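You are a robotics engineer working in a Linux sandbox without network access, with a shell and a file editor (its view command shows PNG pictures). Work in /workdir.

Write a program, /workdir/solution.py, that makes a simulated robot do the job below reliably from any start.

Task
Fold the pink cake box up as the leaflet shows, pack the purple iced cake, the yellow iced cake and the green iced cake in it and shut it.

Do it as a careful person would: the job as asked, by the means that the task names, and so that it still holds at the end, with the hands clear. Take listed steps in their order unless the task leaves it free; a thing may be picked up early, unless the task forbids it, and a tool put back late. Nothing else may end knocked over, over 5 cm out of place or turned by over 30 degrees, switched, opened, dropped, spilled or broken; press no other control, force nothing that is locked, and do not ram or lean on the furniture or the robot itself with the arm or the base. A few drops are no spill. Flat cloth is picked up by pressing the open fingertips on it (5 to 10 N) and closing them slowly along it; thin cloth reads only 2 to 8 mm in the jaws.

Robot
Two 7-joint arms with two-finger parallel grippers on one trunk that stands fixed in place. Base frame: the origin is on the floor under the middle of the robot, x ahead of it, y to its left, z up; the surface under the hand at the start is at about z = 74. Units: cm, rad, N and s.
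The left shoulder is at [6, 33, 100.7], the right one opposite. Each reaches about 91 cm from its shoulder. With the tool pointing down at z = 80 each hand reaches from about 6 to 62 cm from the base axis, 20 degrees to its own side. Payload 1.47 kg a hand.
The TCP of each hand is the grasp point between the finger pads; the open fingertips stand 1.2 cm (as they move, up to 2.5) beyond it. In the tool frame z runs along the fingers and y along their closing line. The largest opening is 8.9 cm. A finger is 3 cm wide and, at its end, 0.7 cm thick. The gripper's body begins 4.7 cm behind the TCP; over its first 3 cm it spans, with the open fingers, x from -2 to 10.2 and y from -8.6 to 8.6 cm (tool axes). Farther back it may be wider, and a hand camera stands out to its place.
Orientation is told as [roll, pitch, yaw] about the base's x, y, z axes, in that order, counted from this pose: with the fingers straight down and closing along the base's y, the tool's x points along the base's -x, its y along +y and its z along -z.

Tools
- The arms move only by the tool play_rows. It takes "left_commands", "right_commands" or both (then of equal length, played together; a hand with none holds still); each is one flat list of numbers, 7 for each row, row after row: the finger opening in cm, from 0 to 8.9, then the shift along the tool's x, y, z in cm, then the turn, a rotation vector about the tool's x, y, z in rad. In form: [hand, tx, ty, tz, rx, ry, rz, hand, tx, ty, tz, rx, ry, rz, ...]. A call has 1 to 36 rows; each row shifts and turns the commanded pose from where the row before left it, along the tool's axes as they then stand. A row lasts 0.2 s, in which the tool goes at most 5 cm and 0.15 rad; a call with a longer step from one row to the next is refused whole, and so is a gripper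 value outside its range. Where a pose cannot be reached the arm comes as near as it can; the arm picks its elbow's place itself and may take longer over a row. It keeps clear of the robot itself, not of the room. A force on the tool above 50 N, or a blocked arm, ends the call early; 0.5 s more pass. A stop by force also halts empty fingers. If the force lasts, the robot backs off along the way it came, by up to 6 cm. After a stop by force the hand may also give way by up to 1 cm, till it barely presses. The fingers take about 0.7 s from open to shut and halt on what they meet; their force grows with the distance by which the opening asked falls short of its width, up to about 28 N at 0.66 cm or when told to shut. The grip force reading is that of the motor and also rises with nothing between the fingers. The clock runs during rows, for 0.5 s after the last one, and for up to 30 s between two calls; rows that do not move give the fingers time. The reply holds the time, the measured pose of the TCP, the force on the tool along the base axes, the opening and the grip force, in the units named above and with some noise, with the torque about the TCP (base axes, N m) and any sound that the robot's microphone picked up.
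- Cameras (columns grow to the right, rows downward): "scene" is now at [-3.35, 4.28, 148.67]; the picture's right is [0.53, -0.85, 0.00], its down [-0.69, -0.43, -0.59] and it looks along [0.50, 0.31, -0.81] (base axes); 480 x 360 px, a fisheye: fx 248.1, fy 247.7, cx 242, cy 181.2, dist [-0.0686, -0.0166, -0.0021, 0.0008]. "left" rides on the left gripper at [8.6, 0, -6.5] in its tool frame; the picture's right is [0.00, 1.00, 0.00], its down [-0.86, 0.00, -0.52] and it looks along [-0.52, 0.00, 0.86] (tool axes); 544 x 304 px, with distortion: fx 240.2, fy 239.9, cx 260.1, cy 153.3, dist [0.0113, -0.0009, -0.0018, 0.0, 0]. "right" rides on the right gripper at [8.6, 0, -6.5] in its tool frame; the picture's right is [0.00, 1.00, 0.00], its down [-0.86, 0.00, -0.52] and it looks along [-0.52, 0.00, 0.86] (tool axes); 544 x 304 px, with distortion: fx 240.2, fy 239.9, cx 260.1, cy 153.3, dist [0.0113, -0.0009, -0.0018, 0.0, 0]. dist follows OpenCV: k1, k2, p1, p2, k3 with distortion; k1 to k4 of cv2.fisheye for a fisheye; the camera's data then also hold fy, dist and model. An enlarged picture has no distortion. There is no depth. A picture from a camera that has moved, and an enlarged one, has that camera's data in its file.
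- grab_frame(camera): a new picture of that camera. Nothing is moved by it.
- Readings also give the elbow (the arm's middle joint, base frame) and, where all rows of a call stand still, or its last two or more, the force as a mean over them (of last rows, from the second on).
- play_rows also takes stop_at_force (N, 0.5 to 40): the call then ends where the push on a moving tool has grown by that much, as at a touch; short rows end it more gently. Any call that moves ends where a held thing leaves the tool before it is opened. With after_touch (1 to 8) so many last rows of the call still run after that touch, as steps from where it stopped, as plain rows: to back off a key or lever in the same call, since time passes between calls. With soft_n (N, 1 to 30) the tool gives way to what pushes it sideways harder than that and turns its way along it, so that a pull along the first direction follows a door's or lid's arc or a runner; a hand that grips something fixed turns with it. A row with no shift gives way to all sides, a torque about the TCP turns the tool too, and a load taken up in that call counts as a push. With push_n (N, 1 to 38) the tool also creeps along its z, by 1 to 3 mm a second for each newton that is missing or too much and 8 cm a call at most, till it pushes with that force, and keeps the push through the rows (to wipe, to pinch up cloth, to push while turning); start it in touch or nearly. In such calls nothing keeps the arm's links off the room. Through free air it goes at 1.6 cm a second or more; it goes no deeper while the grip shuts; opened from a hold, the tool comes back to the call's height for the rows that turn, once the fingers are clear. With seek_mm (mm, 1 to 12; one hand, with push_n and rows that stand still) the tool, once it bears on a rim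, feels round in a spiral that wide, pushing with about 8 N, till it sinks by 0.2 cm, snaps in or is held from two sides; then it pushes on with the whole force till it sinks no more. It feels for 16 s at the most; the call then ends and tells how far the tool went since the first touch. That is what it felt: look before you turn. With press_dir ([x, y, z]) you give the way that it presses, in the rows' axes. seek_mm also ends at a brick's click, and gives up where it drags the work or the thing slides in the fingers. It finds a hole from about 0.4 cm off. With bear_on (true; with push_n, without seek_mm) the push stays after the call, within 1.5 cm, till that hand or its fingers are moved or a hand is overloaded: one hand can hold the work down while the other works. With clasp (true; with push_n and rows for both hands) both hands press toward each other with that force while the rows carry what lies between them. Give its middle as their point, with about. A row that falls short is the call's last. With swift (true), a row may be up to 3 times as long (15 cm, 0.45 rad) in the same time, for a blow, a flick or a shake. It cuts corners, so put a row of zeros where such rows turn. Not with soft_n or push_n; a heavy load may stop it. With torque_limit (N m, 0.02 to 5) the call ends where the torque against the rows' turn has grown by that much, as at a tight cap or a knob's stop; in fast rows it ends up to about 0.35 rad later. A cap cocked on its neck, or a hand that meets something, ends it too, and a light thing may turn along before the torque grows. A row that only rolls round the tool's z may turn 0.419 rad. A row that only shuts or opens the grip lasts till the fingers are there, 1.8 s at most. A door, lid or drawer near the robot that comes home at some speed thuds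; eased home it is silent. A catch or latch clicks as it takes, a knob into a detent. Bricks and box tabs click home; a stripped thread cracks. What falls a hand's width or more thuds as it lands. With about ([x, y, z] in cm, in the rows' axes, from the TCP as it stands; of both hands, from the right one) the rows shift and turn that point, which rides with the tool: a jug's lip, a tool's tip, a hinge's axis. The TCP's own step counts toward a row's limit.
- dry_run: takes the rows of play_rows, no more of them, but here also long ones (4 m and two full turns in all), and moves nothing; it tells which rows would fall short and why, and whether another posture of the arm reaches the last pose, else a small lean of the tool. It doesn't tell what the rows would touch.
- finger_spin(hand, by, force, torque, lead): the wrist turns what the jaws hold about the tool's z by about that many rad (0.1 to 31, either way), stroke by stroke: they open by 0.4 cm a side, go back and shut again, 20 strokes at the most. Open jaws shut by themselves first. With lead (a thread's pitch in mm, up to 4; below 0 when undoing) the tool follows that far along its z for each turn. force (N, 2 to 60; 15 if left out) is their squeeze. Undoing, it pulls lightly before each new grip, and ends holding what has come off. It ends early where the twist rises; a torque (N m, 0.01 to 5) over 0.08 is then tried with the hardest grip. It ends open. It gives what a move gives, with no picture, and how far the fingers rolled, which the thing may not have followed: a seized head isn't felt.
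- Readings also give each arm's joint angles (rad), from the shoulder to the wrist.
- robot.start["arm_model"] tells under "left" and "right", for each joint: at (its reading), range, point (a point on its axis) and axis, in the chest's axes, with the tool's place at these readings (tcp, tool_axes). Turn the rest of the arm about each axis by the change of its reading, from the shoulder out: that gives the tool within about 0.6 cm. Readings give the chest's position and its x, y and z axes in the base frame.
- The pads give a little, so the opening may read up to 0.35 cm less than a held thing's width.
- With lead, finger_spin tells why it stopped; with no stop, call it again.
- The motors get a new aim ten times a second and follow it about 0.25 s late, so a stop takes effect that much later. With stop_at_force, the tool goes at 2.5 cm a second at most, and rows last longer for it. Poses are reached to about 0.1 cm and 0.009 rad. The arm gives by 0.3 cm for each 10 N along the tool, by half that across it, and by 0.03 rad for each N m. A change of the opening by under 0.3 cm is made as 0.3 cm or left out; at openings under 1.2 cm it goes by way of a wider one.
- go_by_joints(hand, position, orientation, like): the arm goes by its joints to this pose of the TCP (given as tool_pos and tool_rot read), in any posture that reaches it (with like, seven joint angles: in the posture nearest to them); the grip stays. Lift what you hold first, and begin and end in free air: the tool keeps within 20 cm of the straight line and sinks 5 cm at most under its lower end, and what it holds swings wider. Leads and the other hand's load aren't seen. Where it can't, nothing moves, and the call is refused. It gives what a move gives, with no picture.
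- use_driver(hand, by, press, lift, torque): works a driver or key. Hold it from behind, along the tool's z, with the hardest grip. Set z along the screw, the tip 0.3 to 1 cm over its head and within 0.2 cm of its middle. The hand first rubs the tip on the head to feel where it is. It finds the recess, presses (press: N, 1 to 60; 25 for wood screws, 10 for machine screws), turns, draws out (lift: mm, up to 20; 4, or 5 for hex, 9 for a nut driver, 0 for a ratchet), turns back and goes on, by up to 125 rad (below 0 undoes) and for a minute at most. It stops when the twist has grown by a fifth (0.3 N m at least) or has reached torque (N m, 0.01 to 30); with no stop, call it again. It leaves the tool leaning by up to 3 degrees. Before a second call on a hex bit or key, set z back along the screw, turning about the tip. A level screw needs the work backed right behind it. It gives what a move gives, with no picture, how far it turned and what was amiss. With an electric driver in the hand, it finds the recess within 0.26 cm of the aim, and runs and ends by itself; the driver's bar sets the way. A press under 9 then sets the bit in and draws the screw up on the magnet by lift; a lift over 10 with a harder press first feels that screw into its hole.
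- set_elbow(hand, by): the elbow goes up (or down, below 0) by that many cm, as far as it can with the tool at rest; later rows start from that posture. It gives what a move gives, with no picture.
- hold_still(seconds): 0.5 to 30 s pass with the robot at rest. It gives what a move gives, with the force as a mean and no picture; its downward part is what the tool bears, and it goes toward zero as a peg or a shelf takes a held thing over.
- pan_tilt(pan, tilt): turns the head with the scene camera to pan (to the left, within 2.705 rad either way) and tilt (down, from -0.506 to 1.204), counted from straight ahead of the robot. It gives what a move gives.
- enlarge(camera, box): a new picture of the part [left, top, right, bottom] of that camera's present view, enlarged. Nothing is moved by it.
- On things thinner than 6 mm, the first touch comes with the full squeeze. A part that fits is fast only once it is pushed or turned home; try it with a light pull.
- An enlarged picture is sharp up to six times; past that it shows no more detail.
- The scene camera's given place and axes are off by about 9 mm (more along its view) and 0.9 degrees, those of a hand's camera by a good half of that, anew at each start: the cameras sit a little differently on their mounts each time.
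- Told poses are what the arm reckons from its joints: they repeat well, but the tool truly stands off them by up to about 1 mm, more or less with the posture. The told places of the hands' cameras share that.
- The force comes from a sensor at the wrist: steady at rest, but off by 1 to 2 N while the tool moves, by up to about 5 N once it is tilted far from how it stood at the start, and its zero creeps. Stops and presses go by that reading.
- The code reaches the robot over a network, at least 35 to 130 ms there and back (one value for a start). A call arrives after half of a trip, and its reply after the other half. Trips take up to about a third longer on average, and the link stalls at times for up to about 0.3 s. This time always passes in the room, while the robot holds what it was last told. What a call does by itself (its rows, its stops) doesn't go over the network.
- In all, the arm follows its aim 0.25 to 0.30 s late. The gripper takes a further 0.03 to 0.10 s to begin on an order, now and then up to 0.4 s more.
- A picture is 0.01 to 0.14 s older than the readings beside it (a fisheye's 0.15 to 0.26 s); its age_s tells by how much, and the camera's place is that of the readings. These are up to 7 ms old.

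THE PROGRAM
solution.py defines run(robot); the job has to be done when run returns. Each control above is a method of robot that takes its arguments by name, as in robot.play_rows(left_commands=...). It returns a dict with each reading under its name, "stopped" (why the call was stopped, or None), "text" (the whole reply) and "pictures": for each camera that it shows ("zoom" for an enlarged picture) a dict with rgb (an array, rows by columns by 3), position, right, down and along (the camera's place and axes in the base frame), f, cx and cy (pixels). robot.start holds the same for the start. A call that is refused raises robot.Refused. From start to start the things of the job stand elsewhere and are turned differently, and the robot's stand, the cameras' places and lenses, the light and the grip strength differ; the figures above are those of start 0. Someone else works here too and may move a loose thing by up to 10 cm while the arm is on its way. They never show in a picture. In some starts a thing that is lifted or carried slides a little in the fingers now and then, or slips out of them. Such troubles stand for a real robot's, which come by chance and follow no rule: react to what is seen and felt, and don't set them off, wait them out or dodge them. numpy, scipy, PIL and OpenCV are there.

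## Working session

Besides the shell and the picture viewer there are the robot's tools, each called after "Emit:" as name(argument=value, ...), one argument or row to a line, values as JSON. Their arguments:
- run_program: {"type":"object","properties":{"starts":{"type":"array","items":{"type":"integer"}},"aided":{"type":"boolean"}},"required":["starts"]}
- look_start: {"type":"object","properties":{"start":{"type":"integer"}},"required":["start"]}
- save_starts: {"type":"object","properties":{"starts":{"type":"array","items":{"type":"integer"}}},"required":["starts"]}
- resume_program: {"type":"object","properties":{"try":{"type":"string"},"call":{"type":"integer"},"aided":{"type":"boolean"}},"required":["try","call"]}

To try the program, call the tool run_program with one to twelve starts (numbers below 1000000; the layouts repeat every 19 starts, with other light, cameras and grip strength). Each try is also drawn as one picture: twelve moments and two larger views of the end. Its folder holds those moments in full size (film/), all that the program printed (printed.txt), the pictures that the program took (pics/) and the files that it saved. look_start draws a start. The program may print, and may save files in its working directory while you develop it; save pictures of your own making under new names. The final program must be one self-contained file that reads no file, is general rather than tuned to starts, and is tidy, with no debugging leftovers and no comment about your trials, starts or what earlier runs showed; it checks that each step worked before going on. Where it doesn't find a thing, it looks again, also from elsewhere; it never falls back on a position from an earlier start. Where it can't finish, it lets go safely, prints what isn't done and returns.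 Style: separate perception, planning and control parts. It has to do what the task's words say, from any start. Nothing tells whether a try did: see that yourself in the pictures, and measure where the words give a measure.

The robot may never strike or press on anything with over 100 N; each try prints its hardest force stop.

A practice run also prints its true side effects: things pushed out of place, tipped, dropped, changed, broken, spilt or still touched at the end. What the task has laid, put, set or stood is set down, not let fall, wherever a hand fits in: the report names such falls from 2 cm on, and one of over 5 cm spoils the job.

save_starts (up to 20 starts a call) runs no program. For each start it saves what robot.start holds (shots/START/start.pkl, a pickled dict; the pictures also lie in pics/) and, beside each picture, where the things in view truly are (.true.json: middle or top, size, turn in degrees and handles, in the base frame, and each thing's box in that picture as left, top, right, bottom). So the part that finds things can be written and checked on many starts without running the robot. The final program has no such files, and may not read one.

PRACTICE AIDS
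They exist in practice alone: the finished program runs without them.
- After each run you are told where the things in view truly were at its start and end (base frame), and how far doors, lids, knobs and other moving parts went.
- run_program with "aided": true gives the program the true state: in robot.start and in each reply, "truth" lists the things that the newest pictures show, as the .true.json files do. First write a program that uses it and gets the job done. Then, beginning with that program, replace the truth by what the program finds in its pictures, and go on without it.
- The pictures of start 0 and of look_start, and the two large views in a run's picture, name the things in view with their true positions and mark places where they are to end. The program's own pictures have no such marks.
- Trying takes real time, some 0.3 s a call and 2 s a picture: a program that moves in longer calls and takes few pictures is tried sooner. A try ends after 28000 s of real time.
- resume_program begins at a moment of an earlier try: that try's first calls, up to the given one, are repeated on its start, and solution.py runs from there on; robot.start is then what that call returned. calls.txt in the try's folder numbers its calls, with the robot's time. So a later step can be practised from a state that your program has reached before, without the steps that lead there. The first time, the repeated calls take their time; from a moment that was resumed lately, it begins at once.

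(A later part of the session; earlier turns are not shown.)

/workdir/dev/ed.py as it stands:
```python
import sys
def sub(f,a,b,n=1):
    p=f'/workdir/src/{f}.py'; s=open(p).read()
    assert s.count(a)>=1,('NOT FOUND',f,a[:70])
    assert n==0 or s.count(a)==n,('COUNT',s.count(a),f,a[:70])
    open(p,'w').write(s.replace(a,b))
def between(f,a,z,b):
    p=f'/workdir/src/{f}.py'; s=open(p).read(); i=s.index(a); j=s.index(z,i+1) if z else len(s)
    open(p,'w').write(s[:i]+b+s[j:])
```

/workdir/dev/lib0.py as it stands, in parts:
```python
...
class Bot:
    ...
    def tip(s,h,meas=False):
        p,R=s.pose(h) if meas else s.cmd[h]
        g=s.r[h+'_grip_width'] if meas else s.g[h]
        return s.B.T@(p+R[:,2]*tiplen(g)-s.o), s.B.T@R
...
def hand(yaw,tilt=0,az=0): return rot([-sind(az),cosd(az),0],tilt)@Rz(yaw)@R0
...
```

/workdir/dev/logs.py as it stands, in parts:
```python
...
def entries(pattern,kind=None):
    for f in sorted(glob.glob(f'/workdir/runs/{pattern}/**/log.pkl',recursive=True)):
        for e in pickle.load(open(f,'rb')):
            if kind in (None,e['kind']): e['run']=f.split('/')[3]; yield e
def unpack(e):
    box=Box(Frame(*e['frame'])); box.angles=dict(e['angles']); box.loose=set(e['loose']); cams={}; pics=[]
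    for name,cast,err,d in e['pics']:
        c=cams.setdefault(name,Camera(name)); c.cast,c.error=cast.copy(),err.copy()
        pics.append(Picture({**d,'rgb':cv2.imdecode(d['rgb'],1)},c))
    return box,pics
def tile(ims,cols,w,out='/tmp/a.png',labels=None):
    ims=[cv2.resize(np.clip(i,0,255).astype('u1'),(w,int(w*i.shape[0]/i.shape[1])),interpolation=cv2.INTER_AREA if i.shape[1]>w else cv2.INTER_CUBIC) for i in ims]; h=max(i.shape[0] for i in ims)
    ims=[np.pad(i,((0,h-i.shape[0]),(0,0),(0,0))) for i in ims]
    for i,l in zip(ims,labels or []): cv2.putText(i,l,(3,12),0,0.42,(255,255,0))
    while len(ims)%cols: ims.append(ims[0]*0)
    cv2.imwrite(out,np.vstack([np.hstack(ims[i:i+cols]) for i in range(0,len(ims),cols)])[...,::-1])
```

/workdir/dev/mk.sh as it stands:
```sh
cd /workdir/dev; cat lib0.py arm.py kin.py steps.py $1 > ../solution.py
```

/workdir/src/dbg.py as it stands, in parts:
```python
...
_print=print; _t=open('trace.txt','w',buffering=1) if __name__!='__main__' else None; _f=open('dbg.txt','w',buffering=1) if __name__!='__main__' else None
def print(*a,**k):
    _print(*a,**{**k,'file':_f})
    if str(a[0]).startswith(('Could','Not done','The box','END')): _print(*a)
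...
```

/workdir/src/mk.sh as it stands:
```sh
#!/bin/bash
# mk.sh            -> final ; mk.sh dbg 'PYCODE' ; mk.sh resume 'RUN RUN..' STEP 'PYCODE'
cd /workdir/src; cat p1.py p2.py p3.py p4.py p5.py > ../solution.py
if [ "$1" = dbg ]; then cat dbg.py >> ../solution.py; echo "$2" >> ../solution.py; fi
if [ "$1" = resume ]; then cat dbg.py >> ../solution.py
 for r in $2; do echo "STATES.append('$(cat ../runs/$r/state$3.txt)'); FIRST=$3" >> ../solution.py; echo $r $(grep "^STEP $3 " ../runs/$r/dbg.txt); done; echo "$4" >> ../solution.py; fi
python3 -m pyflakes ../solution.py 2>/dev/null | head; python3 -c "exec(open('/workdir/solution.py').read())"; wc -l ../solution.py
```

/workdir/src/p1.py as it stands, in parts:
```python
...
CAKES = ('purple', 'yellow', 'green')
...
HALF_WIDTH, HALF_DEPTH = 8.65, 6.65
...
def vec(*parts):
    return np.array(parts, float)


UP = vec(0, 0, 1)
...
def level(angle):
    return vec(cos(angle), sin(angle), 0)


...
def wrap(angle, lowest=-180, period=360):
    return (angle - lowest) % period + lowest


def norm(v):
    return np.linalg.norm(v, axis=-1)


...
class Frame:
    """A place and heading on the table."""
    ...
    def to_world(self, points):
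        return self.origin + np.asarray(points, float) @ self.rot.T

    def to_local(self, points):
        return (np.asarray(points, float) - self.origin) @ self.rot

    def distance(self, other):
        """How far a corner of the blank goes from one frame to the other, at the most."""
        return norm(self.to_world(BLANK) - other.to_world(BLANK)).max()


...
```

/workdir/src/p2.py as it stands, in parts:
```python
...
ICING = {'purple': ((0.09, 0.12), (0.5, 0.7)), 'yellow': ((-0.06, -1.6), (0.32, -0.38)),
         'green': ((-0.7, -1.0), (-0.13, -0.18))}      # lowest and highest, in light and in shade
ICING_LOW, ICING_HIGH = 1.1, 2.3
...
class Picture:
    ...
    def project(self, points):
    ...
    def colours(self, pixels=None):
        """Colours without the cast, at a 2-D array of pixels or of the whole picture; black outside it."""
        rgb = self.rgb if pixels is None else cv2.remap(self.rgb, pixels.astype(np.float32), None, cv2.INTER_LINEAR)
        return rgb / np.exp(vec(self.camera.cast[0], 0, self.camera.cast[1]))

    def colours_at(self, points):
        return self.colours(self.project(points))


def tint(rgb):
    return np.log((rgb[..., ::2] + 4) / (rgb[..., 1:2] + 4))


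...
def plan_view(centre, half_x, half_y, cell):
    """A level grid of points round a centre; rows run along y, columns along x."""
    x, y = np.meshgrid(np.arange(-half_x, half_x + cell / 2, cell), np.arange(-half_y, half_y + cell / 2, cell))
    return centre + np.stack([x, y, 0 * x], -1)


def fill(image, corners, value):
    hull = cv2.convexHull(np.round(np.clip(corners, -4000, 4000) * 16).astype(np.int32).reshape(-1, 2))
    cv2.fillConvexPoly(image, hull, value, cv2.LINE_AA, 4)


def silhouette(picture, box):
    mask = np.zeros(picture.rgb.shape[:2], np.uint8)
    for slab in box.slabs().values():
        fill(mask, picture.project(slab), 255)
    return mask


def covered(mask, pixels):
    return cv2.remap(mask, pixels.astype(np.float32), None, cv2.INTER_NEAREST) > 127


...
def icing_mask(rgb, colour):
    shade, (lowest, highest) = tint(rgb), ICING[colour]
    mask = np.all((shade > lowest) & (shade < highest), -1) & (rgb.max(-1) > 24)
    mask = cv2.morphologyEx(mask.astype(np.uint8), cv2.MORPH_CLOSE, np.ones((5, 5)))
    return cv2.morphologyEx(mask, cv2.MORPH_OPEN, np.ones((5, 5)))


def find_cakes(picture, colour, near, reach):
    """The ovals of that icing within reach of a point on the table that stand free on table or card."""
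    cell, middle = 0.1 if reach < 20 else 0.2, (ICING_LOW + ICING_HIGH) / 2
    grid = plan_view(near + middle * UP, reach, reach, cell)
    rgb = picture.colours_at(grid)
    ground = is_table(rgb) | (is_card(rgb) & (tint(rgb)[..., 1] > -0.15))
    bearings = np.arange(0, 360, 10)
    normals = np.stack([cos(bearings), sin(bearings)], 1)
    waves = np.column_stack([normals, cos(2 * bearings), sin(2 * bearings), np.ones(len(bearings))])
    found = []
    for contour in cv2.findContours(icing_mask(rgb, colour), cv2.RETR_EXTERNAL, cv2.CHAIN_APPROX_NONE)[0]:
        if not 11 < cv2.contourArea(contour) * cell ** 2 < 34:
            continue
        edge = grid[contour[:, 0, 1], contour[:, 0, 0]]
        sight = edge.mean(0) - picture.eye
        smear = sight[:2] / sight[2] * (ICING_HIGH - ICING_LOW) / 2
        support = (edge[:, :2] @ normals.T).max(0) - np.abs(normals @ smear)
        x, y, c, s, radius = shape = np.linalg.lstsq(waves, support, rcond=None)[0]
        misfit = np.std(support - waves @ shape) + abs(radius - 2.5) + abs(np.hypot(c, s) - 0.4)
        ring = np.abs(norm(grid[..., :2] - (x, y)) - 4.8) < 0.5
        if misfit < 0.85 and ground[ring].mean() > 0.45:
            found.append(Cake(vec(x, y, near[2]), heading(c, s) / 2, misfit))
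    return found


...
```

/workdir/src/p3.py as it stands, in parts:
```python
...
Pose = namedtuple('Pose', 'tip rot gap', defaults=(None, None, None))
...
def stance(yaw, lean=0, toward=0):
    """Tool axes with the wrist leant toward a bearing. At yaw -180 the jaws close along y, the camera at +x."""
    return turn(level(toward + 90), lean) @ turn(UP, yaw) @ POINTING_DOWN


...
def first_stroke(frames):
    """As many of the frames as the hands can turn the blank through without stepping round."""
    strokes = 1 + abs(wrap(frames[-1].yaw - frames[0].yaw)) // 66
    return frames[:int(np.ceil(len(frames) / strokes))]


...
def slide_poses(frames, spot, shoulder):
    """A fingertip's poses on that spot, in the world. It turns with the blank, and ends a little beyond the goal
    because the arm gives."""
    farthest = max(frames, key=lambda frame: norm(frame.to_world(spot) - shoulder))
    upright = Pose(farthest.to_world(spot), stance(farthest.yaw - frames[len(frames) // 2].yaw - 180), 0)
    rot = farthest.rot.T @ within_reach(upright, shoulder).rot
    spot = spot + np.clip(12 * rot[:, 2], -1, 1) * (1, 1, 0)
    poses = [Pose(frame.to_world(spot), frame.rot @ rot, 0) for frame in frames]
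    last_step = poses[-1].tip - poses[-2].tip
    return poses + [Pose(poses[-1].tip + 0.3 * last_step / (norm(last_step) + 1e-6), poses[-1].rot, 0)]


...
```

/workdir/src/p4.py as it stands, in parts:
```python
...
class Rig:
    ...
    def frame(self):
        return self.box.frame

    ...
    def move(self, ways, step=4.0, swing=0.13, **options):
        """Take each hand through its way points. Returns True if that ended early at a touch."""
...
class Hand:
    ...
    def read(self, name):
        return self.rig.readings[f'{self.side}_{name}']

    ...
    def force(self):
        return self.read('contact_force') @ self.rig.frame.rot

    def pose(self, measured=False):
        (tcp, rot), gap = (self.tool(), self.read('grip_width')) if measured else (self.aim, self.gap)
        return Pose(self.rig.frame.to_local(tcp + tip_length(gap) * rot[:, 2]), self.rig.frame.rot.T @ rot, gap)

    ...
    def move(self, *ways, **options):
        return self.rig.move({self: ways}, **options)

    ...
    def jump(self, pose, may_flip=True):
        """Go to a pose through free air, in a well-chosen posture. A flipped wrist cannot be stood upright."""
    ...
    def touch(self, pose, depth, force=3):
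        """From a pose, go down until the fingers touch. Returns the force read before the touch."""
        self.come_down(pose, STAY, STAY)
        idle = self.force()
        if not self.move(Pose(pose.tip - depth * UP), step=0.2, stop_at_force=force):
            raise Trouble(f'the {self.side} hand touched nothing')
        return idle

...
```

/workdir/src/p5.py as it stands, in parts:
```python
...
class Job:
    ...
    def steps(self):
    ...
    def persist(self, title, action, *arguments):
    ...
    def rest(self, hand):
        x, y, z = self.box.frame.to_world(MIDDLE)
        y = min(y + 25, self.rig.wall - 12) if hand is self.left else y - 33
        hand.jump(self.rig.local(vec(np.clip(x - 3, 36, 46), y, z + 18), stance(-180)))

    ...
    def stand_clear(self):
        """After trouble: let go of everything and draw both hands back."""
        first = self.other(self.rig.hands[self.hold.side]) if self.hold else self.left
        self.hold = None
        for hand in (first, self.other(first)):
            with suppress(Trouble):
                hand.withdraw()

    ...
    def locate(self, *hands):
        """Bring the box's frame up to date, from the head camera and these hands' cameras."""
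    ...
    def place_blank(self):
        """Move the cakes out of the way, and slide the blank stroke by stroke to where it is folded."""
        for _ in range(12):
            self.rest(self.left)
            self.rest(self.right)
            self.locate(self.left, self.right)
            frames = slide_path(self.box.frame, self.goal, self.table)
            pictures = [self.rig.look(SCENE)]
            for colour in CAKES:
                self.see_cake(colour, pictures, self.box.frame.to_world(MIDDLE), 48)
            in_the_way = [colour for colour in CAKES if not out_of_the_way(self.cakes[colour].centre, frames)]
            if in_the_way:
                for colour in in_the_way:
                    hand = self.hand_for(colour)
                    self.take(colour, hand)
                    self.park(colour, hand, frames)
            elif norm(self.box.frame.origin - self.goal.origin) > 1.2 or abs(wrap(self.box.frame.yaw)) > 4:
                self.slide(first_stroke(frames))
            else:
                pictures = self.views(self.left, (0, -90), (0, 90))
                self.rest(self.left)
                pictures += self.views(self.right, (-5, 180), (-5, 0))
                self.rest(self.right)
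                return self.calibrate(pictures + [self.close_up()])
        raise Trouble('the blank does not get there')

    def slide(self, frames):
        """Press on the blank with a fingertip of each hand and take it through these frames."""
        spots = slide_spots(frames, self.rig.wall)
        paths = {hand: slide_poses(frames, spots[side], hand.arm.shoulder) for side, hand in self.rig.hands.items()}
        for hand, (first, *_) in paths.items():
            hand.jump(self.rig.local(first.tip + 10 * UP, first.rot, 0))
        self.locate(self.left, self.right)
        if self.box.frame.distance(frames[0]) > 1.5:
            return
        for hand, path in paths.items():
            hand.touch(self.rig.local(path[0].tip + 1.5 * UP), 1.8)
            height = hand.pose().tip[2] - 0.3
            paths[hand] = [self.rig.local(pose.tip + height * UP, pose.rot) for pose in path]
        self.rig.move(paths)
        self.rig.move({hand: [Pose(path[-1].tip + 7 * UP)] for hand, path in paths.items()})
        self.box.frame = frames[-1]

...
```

```bash
cd /workdir; ls runs/058_start15/film runs/058_start15/pics | head -30; cat runs/058_start15/printed.txt | tail -5
```

```text
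runs/058_start15/film:
00_0s.png
01_42s.png
02_70s.png
03_146s.png
04_218s.png
05_302s.png
06_420s.png
07_521s.png
08_655s.png
09_896s.png
10_1012s.png
11_1168s.png

runs/058_start15/pics:
000_left.json
000_left.png
000_right.json
000_right.png
000_scene.json
000_scene.png
003_scene.json
003_scene.png
017_left.json
017_left.png
021_left.json
021_left.png
024_left.json
024_left.png
025_scene.json
Could not slide the blank into place: stopped in row 11 (right hand): the force on the tool passed its limit at 50 N (the readings are from after the stop); the commanded pose is now the measured one
The box is folded, packed and shut.
END [674 1168s] real 1441
```

```bash
cd /workdir && cat > /tmp/x1.py <<'EOF'
def ex(job):
    for s in job.steps()[:2]: job.persist(*s)
    rig=job.rig; sign=1
    def go(label,depth=0.3,per=1.0,gap=0,rot=None,**opt):
        nonlocal sign
        f=job.box.frame; sign=-sign
        d=vec(0,8*sign,0)
        spots={job.left:vec(0,25,0),job.right:vec(0,-13.7,0)}
        R=stance(-180) if rot is None else rot
        for h,s in spots.items(): h.jump(Pose(s+10*UP,R,gap))
        job.locate(job.left,job.right); f=job.box.frame
        z={}
        for h,s in spots.items():
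            h.touch(Pose(s+1.8*UP),2.2); z[h]=h.pose().tip[2]-depth
        rig.move({h:[Pose(s+z[h]*UP)] for h,s in spots.items()})
        rig.move({h:[Pose(s+z[h]*UP+d)] for h,s in spots.items()},step=per,**opt)
        F=[h.force() for h in spots]
        rig.move({h:[Pose(s+8*UP+d)] for h,s in spots.items()})
        job.box.frame=Frame(*f.to_world(d*0.85),f.yaw)
        job.locate(job.left,job.right)
        _print('TEST',label,f.to_local(job.box.frame.origin)[:2],round(job.box.frame.yaw-f.yaw,1),*F)
    for label,k in (('norm',{}),('norm',{}),('slow',dict(stop_at_force=20)),('fast',dict(per=3)),('light',dict(depth=0.08)),('heavy',dict(depth=0.7)),('gap3',dict(gap=3)),('gap3',dict(gap=3)),
                    ('leanx',dict(rot=stance(-180,20,180))),('leanx',dict(rot=stance(-180,20,180))),('gap1.5 leany',dict(gap=1.5,rot=stance(-180,20,90))),('gap1.5 leany',dict(gap=1.5,rot=stance(-180,20,90)))):
        try: go(label,**k)
        except Trouble as t: _print('TEST',label,t); job.stand_clear()
EXTRA=ex; VERBOSE=False; KEEP=False
EOF
src/mk.sh dbg "$(cat /tmp/x1.py)"
```

```text
1782 ../solution.py
```

Emit:
run_program(
  starts=[15,2],
  aided=true,
)

```text
start 15: the program ran to its end; ended at 595 s after 393 calls; force stops 0; side effects: none; picture: runs/060_start15/film.png
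truly, at the start (base frame, cm): pink cake box middle [55.6, 18.4, 74.1], turned -79.0 degrees; purple iced cake middle [52.5, 40.1, 75.2], turned -140.0 degrees; pink cake box inside top [55.8, 18.5, 74.3], turned -79.0 degrees; yellow iced cake middle [43.6, 43.1, 75.2], turned 116.0 degrees; green iced cake middle [69.0, -6.3, 75.2], turned -78.0 degrees; pink cake box left front ear middle [44.6, 27.2, 74.1], turned to -0.0 degrees (shut 90.0, open 0.0); pink cake box right front ear middle [48.9, 6.1, 74.1], turned to -0.0 degrees (shut 90.0, open 0.0); pink cake box inner wall middle [42.1, 15.7, 74.1], turned to 0.0 degrees (shut 90.0, open 0.0); pink cake box wall top middle [44.5, 16.2, 74.1], turned to -0.0 degrees (shut 90.0, open 0.0); pink cake box right side middle [57.7, 7.8, 74.1], turned to 0.0 degrees (shut 90.0, open 0.0); pink cake box left side middle [53.5, 29.0, 74.1], turned to 0.0 degrees (shut 90.0, open 0.0); pink cake box front wall middle [46.9, 16.7, 74.1], turned to -0.0 degrees (shut 90.0, open 0.0); pink cake box right back ear middle [66.3, 9.6, 74.1], turned to 0.0 degrees (shut 90.0, open 0.0); pink cake box left back ear middle [62.1, 30.7, 74.1], turned to 0.0 degrees (shut 90.0, open 0.0); pink cake box back wall middle [64.3, 20.2, 74.1], turned to -0.0 degrees (shut 90.0, open 0.0); pink cake box right lid wing middle [74.6, 12.2, 74.1], turned to 0.0 degrees (shut 90.0, open 0.0)
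truly, at the end (base frame, cm): pink cake box middle [53.5, 2.2, 74.2], turned -6.0 degrees; purple iced cake middle [52.5, 40.1, 75.2], turned -140.0 degrees; pink cake box inside top [53.5, 2.3, 74.3], turned -6.0 degrees; yellow iced cake middle [43.6, 43.1, 75.2], turned 116.0 degrees; green iced cake middle [69.2, -19.5, 75.2], turned -78.0 degrees; pink cake box front wall middle [52.5, -6.6, 74.2], turned to 0.0 degrees (shut 90.0, open 0.0); pink cake box wall top middle [52.2, -9.1, 74.1], turned to -0.0 degrees (shut 90.0, open 0.0); pink cake box lid flap middle [56.2, 27.0, 74.2], turned to -0.1 degrees (shut 90.0, open 0.0); pink cake box inner wall middle [52.0, -11.5, 74.2], turned to 0.2 degrees (shut 90.0, open 0.0); pink cake box left front ear middle [41.7, -5.6, 74.2], turned to 0.3 degrees (shut 90.0, open 0.0); pink cake box right front ear middle [63.2, -8.0, 74.2], turned to 0.1 degrees (shut 90.0, open 0.0); pink cake box right side middle [64.2, 1.0, 74.2], turned to 0.2 degrees (shut 90.0, open 0.0); pink cake box left side middle [42.7, 3.3, 74.2], turned to 0.2 degrees (shut 90.0, open 0.0); pink cake box lid middle [55.3, 19.2, 74.2], turned to 0.0 degrees (shut 90.0, open 0.0); pink cake box back wall middle [54.4, 10.9, 74.1], turned to -0.0 degrees (shut 90.0, open 0.0); pink cake box right lid wing middle [65.1, 18.4, 74.2], turned to 0.1 degrees (shut 90.0, open 0.0)
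truly, parts that move: pink cake box left front ear turns from 90 (shut) to 0 (open) degrees: -0 at the start, -0 to 0.3 on the way, 0.3 at the end; pink cake box right front ear turns from 90 (shut) to 0 (open) degrees: -0 at the start, -0 to 0.2 on the way, 0.1 at the end; pink cake box inner wall turns from 90 (shut) to 0 (open) degrees: 0 at the start, 0 to 0.3 on the way, 0.2 at the end; pink cake box wall top turns from 90 (shut) to 0 (open) degrees: -0 at the start, -0.2 to 0.7 on the way, -0 at the end; pink cake box right side turns from 90 (shut) to 0 (open) degrees: 0 at the start, -0.1 to 0.2 on the way, 0.2 at the end; pink cake box left side turns from 90 (shut) to 0 (open) degrees: 0 at the start, 0 to 0.2 on the way, 0.2 at the end; pink cake box front wall turns from 90 (shut) to 0 (open) degrees: -0 at the start, -0.1 to -0 on the way, 0 at the end; pink cake box right back ear turns from 90 (shut) to 0 (open) degrees: 0 at the start, 0 to 0.3 on the way, 0.3 at the end
TEST norm [ 0.36 -5.72] 0.0 [-0.93  4.44  8.4 ] [0.06 1.91 6.6 ]
TEST norm [0.3  6.16] -0.4 [ 0.81 -1.45  7.  ] [-0.57 -4.55  8.3 ]
TEST slow [ 0.43 -5.91] -0.1 [0.15 4.43 7.1 ] [-1.2   1.21  6.8 ]
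TEST fast [0.34 4.9 ] -0.5 [ 0.13 -0.39  1.4 ] [-1.5  -3.74  7.5 ]
TEST light [ 0.19 -3.58] -0.3 [-0.07  1.9   3.3 ] [-0.71  0.04 -0.4 ]
TEST heavy [0.38 6.79] -0.4 [-0.29 -4.35 10.5 ] [-0.34 -5.86 11.8 ]
TEST gap3 [ 0.28 -4.55] 0.1 [-0.85  4.34  7.4 ] [-0.64  1.34  6.  ]
TEST gap3 [0.25 4.44] -0.0 [ 0.13 -1.29  6.2 ] [-0.9  -5.02  7.7 ]
TEST leanx [ 0.37 -5.72] 0.2 [0.61 2.98 7.5 ] [-0.65 -0.57  4.6 ]
TEST leanx [0.56 6.52] -1.3 [ 0.68 -3.95  7.3 ] [-1.4  -2.14  6.8 ]
TEST gap1.5 leany [ 0.38 -6.36] 0.0 [0.35 3.87 6.5 ] [-0.86  1.31  5.6 ]
TEST gap1.5 leany [-0.06  2.82] 0.3 [-0.11  0.09  0.1 ] [-0.19 -0.93  2.  ]
END [393 595s] real 565

start 2: the program ran to its end; ended at 566 s after 393 calls; force stops 1, the hardest at 50 N; side effects: none; picture: runs/060_start2/film.png
truly, at the start (base frame, cm): pink cake box middle [42.5, 16.7, 74.1], turned -82.0 degrees; purple iced cake middle [38.0, 40.0, 75.2], turned -63.0 degrees; pink cake box inside top [42.6, 16.7, 74.3], turned -82.0 degrees; yellow iced cake middle [56.6, 38.7, 75.2], turned -8.0 degrees; green iced cake middle [40.4, -4.1, 75.2], turned 41.0 degrees; pink cake box left front ear middle [32.1, 26.2, 74.1], turned to -0.0 degrees (shut 90.0, open 0.0); pink cake box right side middle [43.9, 6.0, 74.1], turned to 0.0 degrees (shut 90.0, open 0.0); pink cake box right back ear middle [52.6, 7.2, 74.1], turned to 0.0 degrees (shut 90.0, open 0.0); pink cake box right front ear middle [34.9, 4.8, 74.1], turned to -0.0 degrees (shut 90.0, open 0.0); pink cake box back wall middle [51.2, 17.9, 74.1], turned to -0.0 degrees (shut 90.0, open 0.0); pink cake box left side middle [41.0, 27.4, 74.1], turned to 0.0 degrees (shut 90.0, open 0.0); pink cake box front wall middle [33.7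, 15.6, 74.1], turned to -0.0 degrees (shut 90.0, open 0.0); pink cake box right lid wing middle [61.0, 9.3, 74.1], turned to 0.0 degrees (shut 90.0, open 0.0); pink cake box wall top middle [31.2, 15.2, 74.1], turned to -0.0 degrees (shut 90.0, open 0.0); pink cake box lid middle [59.4, 19.0, 74.1], turned to -0.0 degrees (shut 90.0, open 0.0); pink cake box inner wall middle [28.8, 14.9, 74.1], turned to -0.0 degrees (shut 90.0, open 0.0)
truly, at the end (base frame, cm): pink cake box middle [50.8, -2.7, 74.2], turned -3.0 degrees; purple iced cake middle [38.0, 40.0, 75.2], turned -63.0 degrees; pink cake box inside top [50.9, -2.5, 74.3], turned -3.0 degrees; yellow iced cake middle [56.6, 38.7, 75.2], turned -8.0 degrees; green iced cake middle [37.2, -21.7, 75.3], turned 21.0 degrees; pink cake box front wall middle [50.4, -11.5, 74.1], turned to 0.0 degrees (shut 90.0, open 0.0); pink cake box wall top middle [50.2, -14.0, 74.2], turned to 0.0 degrees (shut 90.0, open 0.0); pink cake box inner wall middle [50.1, -16.4, 74.2], turned to 0.2 degrees (shut 90.0, open 0.0); pink cake box lid flap middle [52.2, 22.3, 74.2], turned to -0.1 degrees (shut 90.0, open 0.0); pink cake box right front ear middle [61.1, -12.3, 74.2], turned to 0.1 degrees (shut 90.0, open 0.0); pink cake box left front ear middle [39.6, -11.1, 74.2], turned to 0.1 degrees (shut 90.0, open 0.0); pink cake box right side middle [61.6, -3.2, 74.2], turned to 0.2 degrees (shut 90.0, open 0.0); pink cake box left side middle [40.0, -2.1, 74.2], turned to 0.2 degrees (shut 90.0, open 0.0); pink cake box lid middle [51.8, 14.4, 74.2], turned to 0.0 degrees (shut 90.0, open 0.0); pink cake box back wall middle [51.3, 6.2, 74.2], turned to -0.0 degrees (shut 90.0, open 0.0); pink cake box left lid wing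 middle [42.0, 15.2, 74.2], turned to 0.4 degrees (shut 90.0, open 0.0)
truly, parts that move: pink cake box left front ear turns from 90 (shut) to 0 (open) degrees: -0 at the start, -0 to 0.1 on the way, 0.1 at the end; pink cake box right side turns from 90 (shut) to 0 (open) degrees: 0 at the start, -0.1 to 0.2 on the way, 0.2 at the end; pink cake box right back ear turns from 90 (shut) to 0 (open) degrees: 0 at the start, 0 to 0.2 on the way, 0.2 at the end; pink cake box right front ear turns from 90 (shut) to 0 (open) degrees: -0 at the start, -0 to 0.1 on the way, 0.1 at the end; pink cake box back wall turns from 90 (shut) to 0 (open) degrees: -0 at the start, -0 to -0 on the way, -0 at the end; pink cake box left side turns from 90 (shut) to 0 (open) degrees: 0 at the start, 0 to 0.2 on the way, 0.2 at the end; pink cake box front wall turns from 90 (shut) to 0 (open) degrees: -0 at the start, -0.1 to 0.1 on the way, 0 at the end; pink cake box right lid wing turns from 90 (shut) to 0 (open) degrees: 0 at the start, 0 to 0.4 on the way, 0.4 at the end
TEST norm [ 0.62 -5.72] 0.2 [-1.    3.96  8.6 ] [0.17 2.71 6.6 ]
TEST norm [0.39 6.14] -0.3 [-0.89 -4.45  7.6 ] [ 0.19 -1.89  7.2 ]
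TEST slow [ 0.5  -6.25] 0.4 [-0.38  3.48  7.8 ] [-0.67  3.27  8.  ]
TEST fast stopped in row 3 (left hand): the force on the tool passed its limit at 50 N (the readings are from after the stop); the commanded pose is now the measured one
TEST light [ 0.49 -3.38] 0.2 [-0.49  1.88  3.8 ] [ 0.19  0.21 -0.1 ]
TEST heavy [0.51 6.86] -0.4 [-0.34 -3.82 10.4 ] [ 0.82 -4.97 11.4 ]
TEST gap3 [ 0.27 -4.33] 0.1 [-0.5   1.88  7.9 ] [0.39 4.22 6.2 ]
TEST gap3 [0.25 4.67] -0.0 [-0.68 -4.44  6.9 ] [ 0.47 -1.38  7.6 ]
TEST leanx [ 0.19 -6.47] 0.6 [-0.71  4.27  7.3 ] [-0.16  1.19  7.3 ]
TEST leanx [0.55 5.98] -0.8 [-0.34 -1.51  4.9 ] [ 0.07 -4.4   8.2 ]
TEST gap1.5 leany [ 0.4  -6.53] -0.2 [-0.83  4.36  6.9 ] [0.08 2.21 6.3 ]
TEST gap1.5 leany [-0.    2.86] -0.1 [-0.62  0.37  0.  ] [0.29 0.22 2.6 ]
END [393 566s] real 549
```

```bash
cd /workdir && cat > /tmp/e2.py <<'EOF'
exec(open('/workdir/dev/ed.py').read())
sub('p2','''def find_cakes(picture''','''def patches(mask, cell):
    """The outlines of a mask's patches, both as they are and with thin offshoots such as tinted shadows cut off."""
    def outlines(image):
        return cv2.findContours(image, cv2.RETR_EXTERNAL, cv2.CHAIN_APPROX_NONE)[0]

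    solid = cv2.drawContours(0 * mask, outlines(mask), -1, 1, cv2.FILLED)
    disc = cv2.getStructuringElement(cv2.MORPH_ELLIPSE, (2 * round(1.25 / cell) + 1,) * 2)
    return [*outlines(mask), *outlines(cv2.morphologyEx(solid, cv2.MORPH_OPEN, disc))]


def find_cakes(picture''')
sub('p2',"for contour in cv2.findContours(icing_mask(rgb, colour), cv2.RETR_EXTERNAL, cv2.CHAIN_APPROX_NONE)[0]:","for contour in patches(icing_mask(rgb, colour), cell):")
sub('p3','''    """As many of the frames as the hands can turn the blank through without stepping round."""
    strokes = 1 + abs(wrap(frames[-1].yaw - frames[0].yaw)) // 66
    return frames[:int(np.ceil(len(frames) / strokes))]''','''    """As many of the frames as the hands can take the blank through before they step round or creep off it."""
    travel = np.cumsum([before.distance(after) for before, after in zip(frames, frames[1:])])
    return frames[:np.searchsorted(travel, travel[-1] / np.ceil(travel[-1] / 22)) + 2]''')
sub('p3',"because the arm gives.","because it creeps on the card.")
sub('p3',"poses[-1].tip + 0.3 * last_step","poses[-1].tip + 0.6 * last_step")
sub('p5',"height = hand.pose().tip[2] - 0.3\n","height = hand.pose().tip[2] - 0.55\n")
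sub('p5','''        self.rig.move(paths)
        self.rig.move({hand: [Pose(path[-1].tip + 7 * UP)] for hand, path in paths.items()})
''','''        self.rig.move({hand: path[:1] for hand, path in paths.items()})
        self.rig.move(paths, stop_at_force=18)
        self.rig.move({hand: [Pose(hand.pose().tip + 7 * UP)] for hand in paths})
''')
sub('p5',"for _ in range(12):\n            self.rest(self.left)","for _ in range(16):\n            self.rest(self.left)")
EOF
python3 /tmp/e2.py; cat > /tmp/ck.py <<'EOF'
exec(open('/workdir/dev/logs.py').read())
new=patches
old=lambda m,c: cv2.findContours(m, cv2.RETR_EXTERNAL, cv2.CHAIN_APPROX_NONE)[0]
def in_tray(box,cake): return bool(np.all(np.abs(box.frame.to_local(cake.centre)[:2]) < (HALF_WIDTH - 1.5, HALF_DEPTH - 1.5)))
def see(box,ps,colour,near,reach):
    found=[]
    for p in ps:
        for c in find_cakes(p,colour,near,reach):
            px=p.project(c.centre+ICING_HIGH*UP)[None,None]
            if in_tray(box,c) or not covered(silhouette(p,box),px).any(): found.append(c)
    return min(found,key=lambda c:c.misfit) if found else None
import collections
S=collections.defaultdict(list)
for e in entries(sys.argv[1],'cake'):
    if not e['pics']: continue
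    box,ps=unpack(e)
    for colour in (CAKES if e['reach']>20 else [e['colour']]):
        t=e['truth'].get(colour+' iced cake')
        if not t: continue
        out=[]
        for patches in (old,new):
            c=see(box,ps,colour,e['near'],e['reach'])
            out.append(None if c is None else (round(float(norm(c.centre[:2]-t['centre'][:2])),2),round(abs(wrap(c.yaw-t['yaw'],-90,180))),round(c.misfit,2)))
        if None not in out: S[e['reach']].append(out)
        if (out[0] is None)!=(out[1] is None) or (out[1] and (out[1][0]>(1.2 if e['reach']>20 else .45) or abs(out[0][0]-out[1][0])>0.3)): print(e['run'],e['n'],colour,e['reach'],len(ps),out)
for k,v in S.items(): v=np.array(v); print(k,len(v),v.mean(0),np.percentile(v,95,axis=0))
EOF
python3 /tmp/ck.py '057*' > /tmp/o1 & python3 /tmp/ck.py '058*' > /tmp/o2; wait; cat /tmp/o1 /tmp/o2; src/mk.sh dbg 'LAST=2; VERBOSE=False; KEEP=False'
```

```text
057_start5 24 purple 48 5 [(0.57, 5, np.float64(0.13)), (0.09, 2, np.float64(0.12))]
057_start5 36 purple 48 11 [(0.07, 1, np.float64(0.09)), (0.67, 3, np.float64(0.06))]
057_start5 38 purple 48 10 [(0.07, 1, np.float64(0.09)), (0.67, 3, np.float64(0.06))]
48 320 [[0.3  3.27 0.26]
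 [0.3  3.24 0.26]] [[ 0.71 10.    0.5 ]
 [ 0.69 11.    0.5 ]]
15 85 [[0.18 0.95 0.11]
 [0.17 0.99 0.11]] [[0.28 2.   0.16]
 [0.28 2.   0.16]]
058_start10 575 purple 15 1 [None, (0.19, 4, np.float64(0.15))]
058_start10 580 purple 15 1 [None, (0.24, 4, np.float64(0.28))]
058_start10 585 purple 15 1 [None, (0.76, 72, np.float64(0.8))]
058_start10 590 purple 15 1 [None, (0.29, 1, np.float64(0.36))]
058_start10 595 purple 15 1 [None, (0.17, 2, np.float64(0.16))]
058_start10 600 purple 15 1 [(1.06, 60, np.float64(0.83)), (0.17, 3, np.float64(0.12))]
058_start10 611 purple 15 1 [None, (0.78, 82, np.float64(0.82))]
058_start10 616 purple 15 1 [None, (0.73, 80, np.float64(0.82))]
058_start10 621 purple 15 1 [None, (0.76, 72, np.float64(0.8))]
058_start10 626 purple 15 1 [None, (0.17, 3, np.float64(0.17))]
058_start10 631 purple 15 1 [None, (0.32, 2, np.float64(0.45))]
058_start10 636 purple 15 1 [None, (0.26, 4, np.float64(0.29))]
058_start10 647 purple 15 1 [None, (0.85, 81, np.float64(0.82))]
058_start10 652 purple 15 1 [None, (0.23, 3, np.float64(0.25))]
058_start10 657 purple 15 1 [None, (0.14, 2, np.float64(0.11))]
058_start10 662 purple 15 1 [(0.98, 57, np.float64(0.8)), (0.18, 2, np.float64(0.13))]
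058_start10 668 purple 15 1 [(0.8, 42, np.float64(0.64)), (0.15, 4, np.float64(0.14))]
058_start11 24 purple 48 5 [(0.44, 3, np.float64(0.19)), (0.13, 0, np.float64(0.16))]
058_start8 24 purple 48 5 [(0.42, 0, np.float64(0.12)), (0.05, 1, np.float64(0.12))]
48 347 [[0.32 2.59 0.27]
 [0.32 2.52 0.27]] [[0.87 7.   0.5 ]
 [0.86 7.   0.49]]
15 54 [[0.22 3.76 0.16]
 [0.18 1.   0.12]] [[ 0.51 17.3   0.35]
 [ 0.3   3.35  0.16]]
1768 ../solution.py
```

```bash
cd /workdir && cat > /tmp/s4.py <<'EOF'
exec(open('/workdir/dev/logs.py').read())
ims=[];lab=[]
for e in entries('058_start10','cake'):
    if e['n'] in (585,611,647,631):
        box,ps=unpack(e); p=ps[0]
        g=plan_view(vec(60.9,4,73.9+1.7),7,7,.1); rgb=p.colours_at(g); t=tint(rgb)
        m=icing_mask(rgb,'purple')
        ims+= [rgb*1.7,np.repeat(m[...,None],3,2)*255,np.repeat(t[...,:1]*400,3,2),np.repeat(t[...,1:]*400,3,2)]; lab+=[str(e['n']),'','red','blue']
        d=norm(g[...,:2]-(60.9,4))
        print(np.percentile(t[(d<2)],[10,50,90],axis=0).T.ravel(),np.percentile(t[(d>3.3)&(m>0)],[10,50,90],axis=0).T.ravel())
tile(ims,8,170,labels=lab)
for e in entries('05[78]*','cake'):
    if e['reach']<20 and e['colour']=='purple' and e['run']!='058_start10':
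        box,ps=unpack(e); p=ps[0]; c=vec(*e['truth']['purple iced cake']['centre'])
        t=tint(p.colours_at(plan_view(c*(1,1,0)+(0,0,75.7),1.6,1.6,.1))).reshape(-1,2)
        print(e['run'],np.percentile(t,[10,50,90],axis=0).T.ravel())
EOF
python3 /tmp/s4.py | awk 'NR<=4 || !s[$1]++'
```

```text
[0.21 0.31 0.35 0.13 0.33 0.39] [0.35 0.42 0.46 0.09 0.13 0.17]
[0.21 0.31 0.35 0.12 0.33 0.39] [0.36 0.41 0.45 0.08 0.12 0.16]
[0.21 0.31 0.36 0.12 0.33 0.39] [0.34 0.4  0.44 0.09 0.12 0.17]
[0.21 0.31 0.36 0.12 0.33 0.39] [0.36 0.42 0.47 0.09 0.14 0.18]
057_start0 [0.18 0.28 0.3  0.16 0.35 0.39]
057_start1 [0.18 0.28 0.29 0.2  0.35 0.4 ]
057_start15 [0.18 0.29 0.31 0.12 0.34 0.39]
057_start16 [0.18 0.29 0.31 0.18 0.38 0.41]
057_start2 [0.2  0.28 0.33 0.14 0.32 0.37]
057_start3 [0.17 0.27 0.29 0.17 0.37 0.41]
057_start4 [0.17 0.25 0.28 0.17 0.32 0.38]
057_start5 [0.18 0.29 0.31 0.13 0.35 0.4 ]
057_start6 [0.16 0.27 0.29 0.17 0.39 0.43]
057_start9 [0.16 0.21 0.31 0.09 0.21 0.33]
058_start11 [0.16 0.22 0.26 0.15 0.28 0.35]
058_start13 [0.17 0.26 0.29 0.13 0.33 0.43]
058_start14 [0.17 0.29 0.31 0.15 0.36 0.41]
058_start15 [0.18 0.29 0.31 0.12 0.35 0.39]
058_start18 [0.18 0.28 0.3  0.17 0.33 0.39]
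058_start5 [0.19 0.28 0.31 0.15 0.32 0.37]
058_start7 [0.18 0.27 0.29 0.18 0.35 0.38]
058_start8 [0.21 0.3  0.33 0.11 0.28 0.36]
```

View /tmp/a.png

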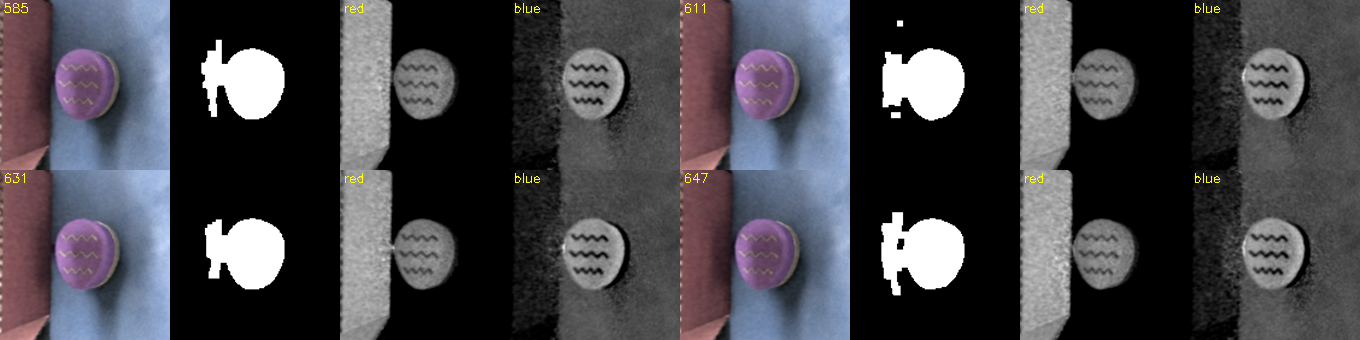

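```bash
cd /workdir && cat > /tmp/e3.py <<'EOF'
exec(open('/workdir/dev/ed.py').read())
between('p2',"def patches(","def find_cakes(","")
sub('p2',"for contour in patches(icing_mask(rgb, colour), cell):","for contour in cv2.findContours(icing_mask(rgb, colour), cv2.RETR_EXTERNAL, cv2.CHAIN_APPROX_NONE)[0]:")
sub('p2',"""& (rgb.max(-1) > 24)
""","""& (rgb.max(-1) > 24)
    if colour == 'purple':      # card in the table's blue light is nearly purple, but stays redder
        mask &= shade[..., 0] - shade[..., 1] < 0.16
""")
EOF
cp src/p2.py /tmp/p2_patches.py; python3 /tmp/e3.py; cat > /tmp/ck.py <<'EOF'
exec(open('/workdir/dev/logs.py').read())
new=icing_mask
def old(rgb, colour):
    shade, (lowest, highest) = tint(rgb), ICING[colour]
    mask = np.all((shade > lowest) & (shade < highest), -1) & (rgb.max(-1) > 24)
    mask = cv2.morphologyEx(mask.astype(np.uint8), cv2.MORPH_CLOSE, np.ones((5, 5)))
    return cv2.morphologyEx(mask, cv2.MORPH_OPEN, np.ones((5, 5)))
def in_tray(box,cake): return bool(np.all(np.abs(box.frame.to_local(cake.centre)[:2]) < (HALF_WIDTH - 1.5, HALF_DEPTH - 1.5)))
def see(box,ps,colour,near,reach):
    found=[]
    for p in ps:
        for c in find_cakes(p,colour,near,reach):
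            px=p.project(c.centre+ICING_HIGH*UP)[None,None]
            if in_tray(box,c) or not covered(silhouette(p,box),px).any(): found.append(c)
    return min(found,key=lambda c:c.misfit) if found else None
import collections
S=collections.defaultdict(list); sh=[]
for e in entries(sys.argv[1]):
    if e['kind']=='share' and e['colour']=='purple':
        box,ps=unpack(e); p=ps[0]; foot=e['point']
        rim = [foot + 1.9 * level(bearing) + z * UP for bearing in range(0, 360, 30) for z in (1.5, ICING_HIGH)]
        o = np.zeros(p.rgb.shape[:2], np.uint8); fill(o, p.project(vec(*rim)), 255)
        sh.append([np.sum(f(p.colours(),'purple')*o)/np.sum(o) for f in (old,new)])
    if e['kind']!='cake' or not e['pics']: continue
    box,ps=unpack(e)
    for colour in (['purple'] if e['reach']>20 or e['colour']=='purple' else []):
        t=e['truth'].get(colour+' iced cake')
        if not t: continue
        out=[]
        for icing_mask in (old,new):
            c=see(box,ps,colour,e['near'],e['reach'])
            out.append(None if c is None else (round(float(norm(c.centre[:2]-t['centre'][:2])),2),round(abs(wrap(c.yaw-t['yaw'],-90,180))),round(float(c.misfit),2)))
        if None not in out: S[e['reach']].append(out)
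        if (out[0] is None)!=(out[1] is None) or (out[1] and (out[1][0]>(1.2 if e['reach']>20 else .45) or abs(out[0][0]-out[1][0])>0.3)): print(e['run'],e['n'],colour,e['reach'],len(ps),out)
for k,v in S.items(): v=np.array(v); print(k,len(v),v.mean(0).ravel(),np.percentile(v,95,axis=0).ravel())
sh=np.array(sh); print(sh[np.argsort(sh[:,1])][:10].T, np.abs(sh[:,0]-sh[:,1]).max())
EOF
python3 /tmp/ck.py '057*' > /tmp/o1 & python3 /tmp/ck.py '058*' > /tmp/o2; wait; cat /tmp/o1 /tmp/o2; src/mk.sh dbg 'LAST=2; VERBOSE=False; KEEP=False'
```

```text
48 106 [0.36 3.04 0.17 0.36 2.99 0.17] [0.84 8.75 0.35 0.84 8.75 0.34]
15 47 [0.17 0.72 0.1  0.17 0.72 0.1 ] [0.27 1.   0.12 0.27 1.   0.12]
[[0.43 0.43 0.43 0.44 0.44 0.44 0.44 0.44 0.44 0.44]
 [0.43 0.43 0.43 0.44 0.44 0.44 0.44 0.44 0.44 0.44]] 0.061206187537136136
058_start10 575 purple 15 1 [None, (0.18, 3, 0.16)]
058_start10 580 purple 15 1 [None, (0.25, 6, 0.28)]
058_start10 585 purple 15 1 [None, (0.3, 5, 0.35)]
058_start10 590 purple 15 1 [None, (0.22, 0, 0.2)]
058_start10 595 purple 15 1 [None, (0.27, 10, 0.32)]
058_start10 600 purple 15 1 [(1.06, 60, 0.83), (0.28, 8, 0.32)]
058_start10 611 purple 15 1 [None, (0.22, 2, 0.21)]
058_start10 616 purple 15 1 [None, (0.3, 5, 0.34)]
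058_start10 621 purple 15 1 [None, (0.35, 6, 0.39)]
058_start10 626 purple 15 1 [None, (0.28, 9, 0.34)]
058_start10 631 purple 15 1 [None, (0.24, 2, 0.28)]
058_start10 636 purple 15 1 [None, (0.28, 6, 0.3)]
058_start10 647 purple 15 1 [None, (0.31, 10, 0.34)]
058_start10 652 purple 15 1 [None, (0.19, 3, 0.15)]
058_start10 657 purple 15 1 [None, (0.14, 2, 0.11)]
058_start10 662 purple 15 1 [(0.98, 57, 0.8), (0.2, 4, 0.18)]
058_start10 668 purple 15 1 [(0.8, 42, 0.64), (0.16, 4, 0.17)]
48 118 [0.33 2.54 0.2  0.33 2.51 0.21] [0.72 7.15 0.36 0.72 7.15 0.36]
15 20 [0.31 8.6  0.2  0.2  1.45 0.12] [ 0.98 57.15  0.8   0.3   4.2   0.19]
[[0.   0.52 0.53 0.56 0.59 0.61 0.65 0.62 0.75 0.75]
 [0.   0.52 0.53 0.56 0.59 0.61 0.62 0.62 0.69 0.72]] 0.06077429670868506
1760 ../solution.py
```

```bash
cd /workdir && sed -i 's/shade\[..., 1\] < 0.16/shade[..., 1] < 0.12/' src/p2.py && (python3 /tmp/ck.py '057*' > /tmp/o1 & python3 /tmp/ck.py '058*' > /tmp/o2; wait; cat /tmp/o1 /tmp/o2 | cut -c1-120); src/mk.sh dbg 'LAST=2; VERBOSE=False; KEEP=False'
```

```text
48 106 [0.36 3.04 0.17 0.36 2.99 0.17] [0.84 8.75 0.35 0.84 8.75 0.34]
15 47 [0.17 0.72 0.1  0.17 0.72 0.1 ] [0.27 1.   0.12 0.27 1.   0.12]
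[[0.43 0.43 0.43 0.44 0.44 0.44 0.44 0.44 0.44 0.45]
 [0.43 0.43 0.43 0.43 0.43 0.43 0.43 0.43 0.43 0.44]] 0.19334390374188548
058_start10 575 purple 15 1 [None, (0.18, 3, 0.16)]
058_start10 580 purple 15 1 [None, (0.25, 6, 0.28)]
058_start10 585 purple 15 1 [None, (0.3, 5, 0.35)]
058_start10 590 purple 15 1 [None, (0.22, 0, 0.2)]
058_start10 595 purple 15 1 [None, (0.2, 5, 0.2)]
058_start10 600 purple 15 1 [(1.06, 60, 0.83), (0.27, 8, 0.32)]
058_start10 611 purple 15 1 [None, (0.22, 2, 0.21)]
058_start10 616 purple 15 1 [None, (0.3, 5, 0.34)]
058_start10 621 purple 15 1 [None, (0.33, 7, 0.36)]
058_start10 626 purple 15 1 [None, (0.26, 7, 0.3)]
058_start10 631 purple 15 1 [None, (0.24, 2, 0.28)]
058_start10 636 purple 15 1 [None, (0.28, 6, 0.3)]
058_start10 647 purple 15 1 [None, (0.31, 10, 0.34)]
058_start10 652 purple 15 1 [None, (0.19, 3, 0.15)]
058_start10 657 purple 15 1 [None, (0.14, 2, 0.11)]
058_start10 662 purple 15 1 [(0.98, 57, 0.8), (0.2, 4, 0.18)]
058_start10 668 purple 15 1 [(0.8, 42, 0.64), (0.16, 4, 0.17)]
48 118 [0.33 2.54 0.2  0.34 2.47 0.22] [0.72 7.15 0.36 0.72 7.15 0.38]
15 20 [0.31 8.6  0.2  0.2  1.45 0.12] [ 0.98 57.15  0.8   0.3   4.2   0.19]
[[0.   0.65 0.53 0.52 0.75 0.56 0.59 0.61 0.62 0.75]
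 [0.   0.49 0.52 0.52 0.54 0.56 0.58 0.6  0.62 0.65]] 0.2139127119277211
1760 ../solution.py
```

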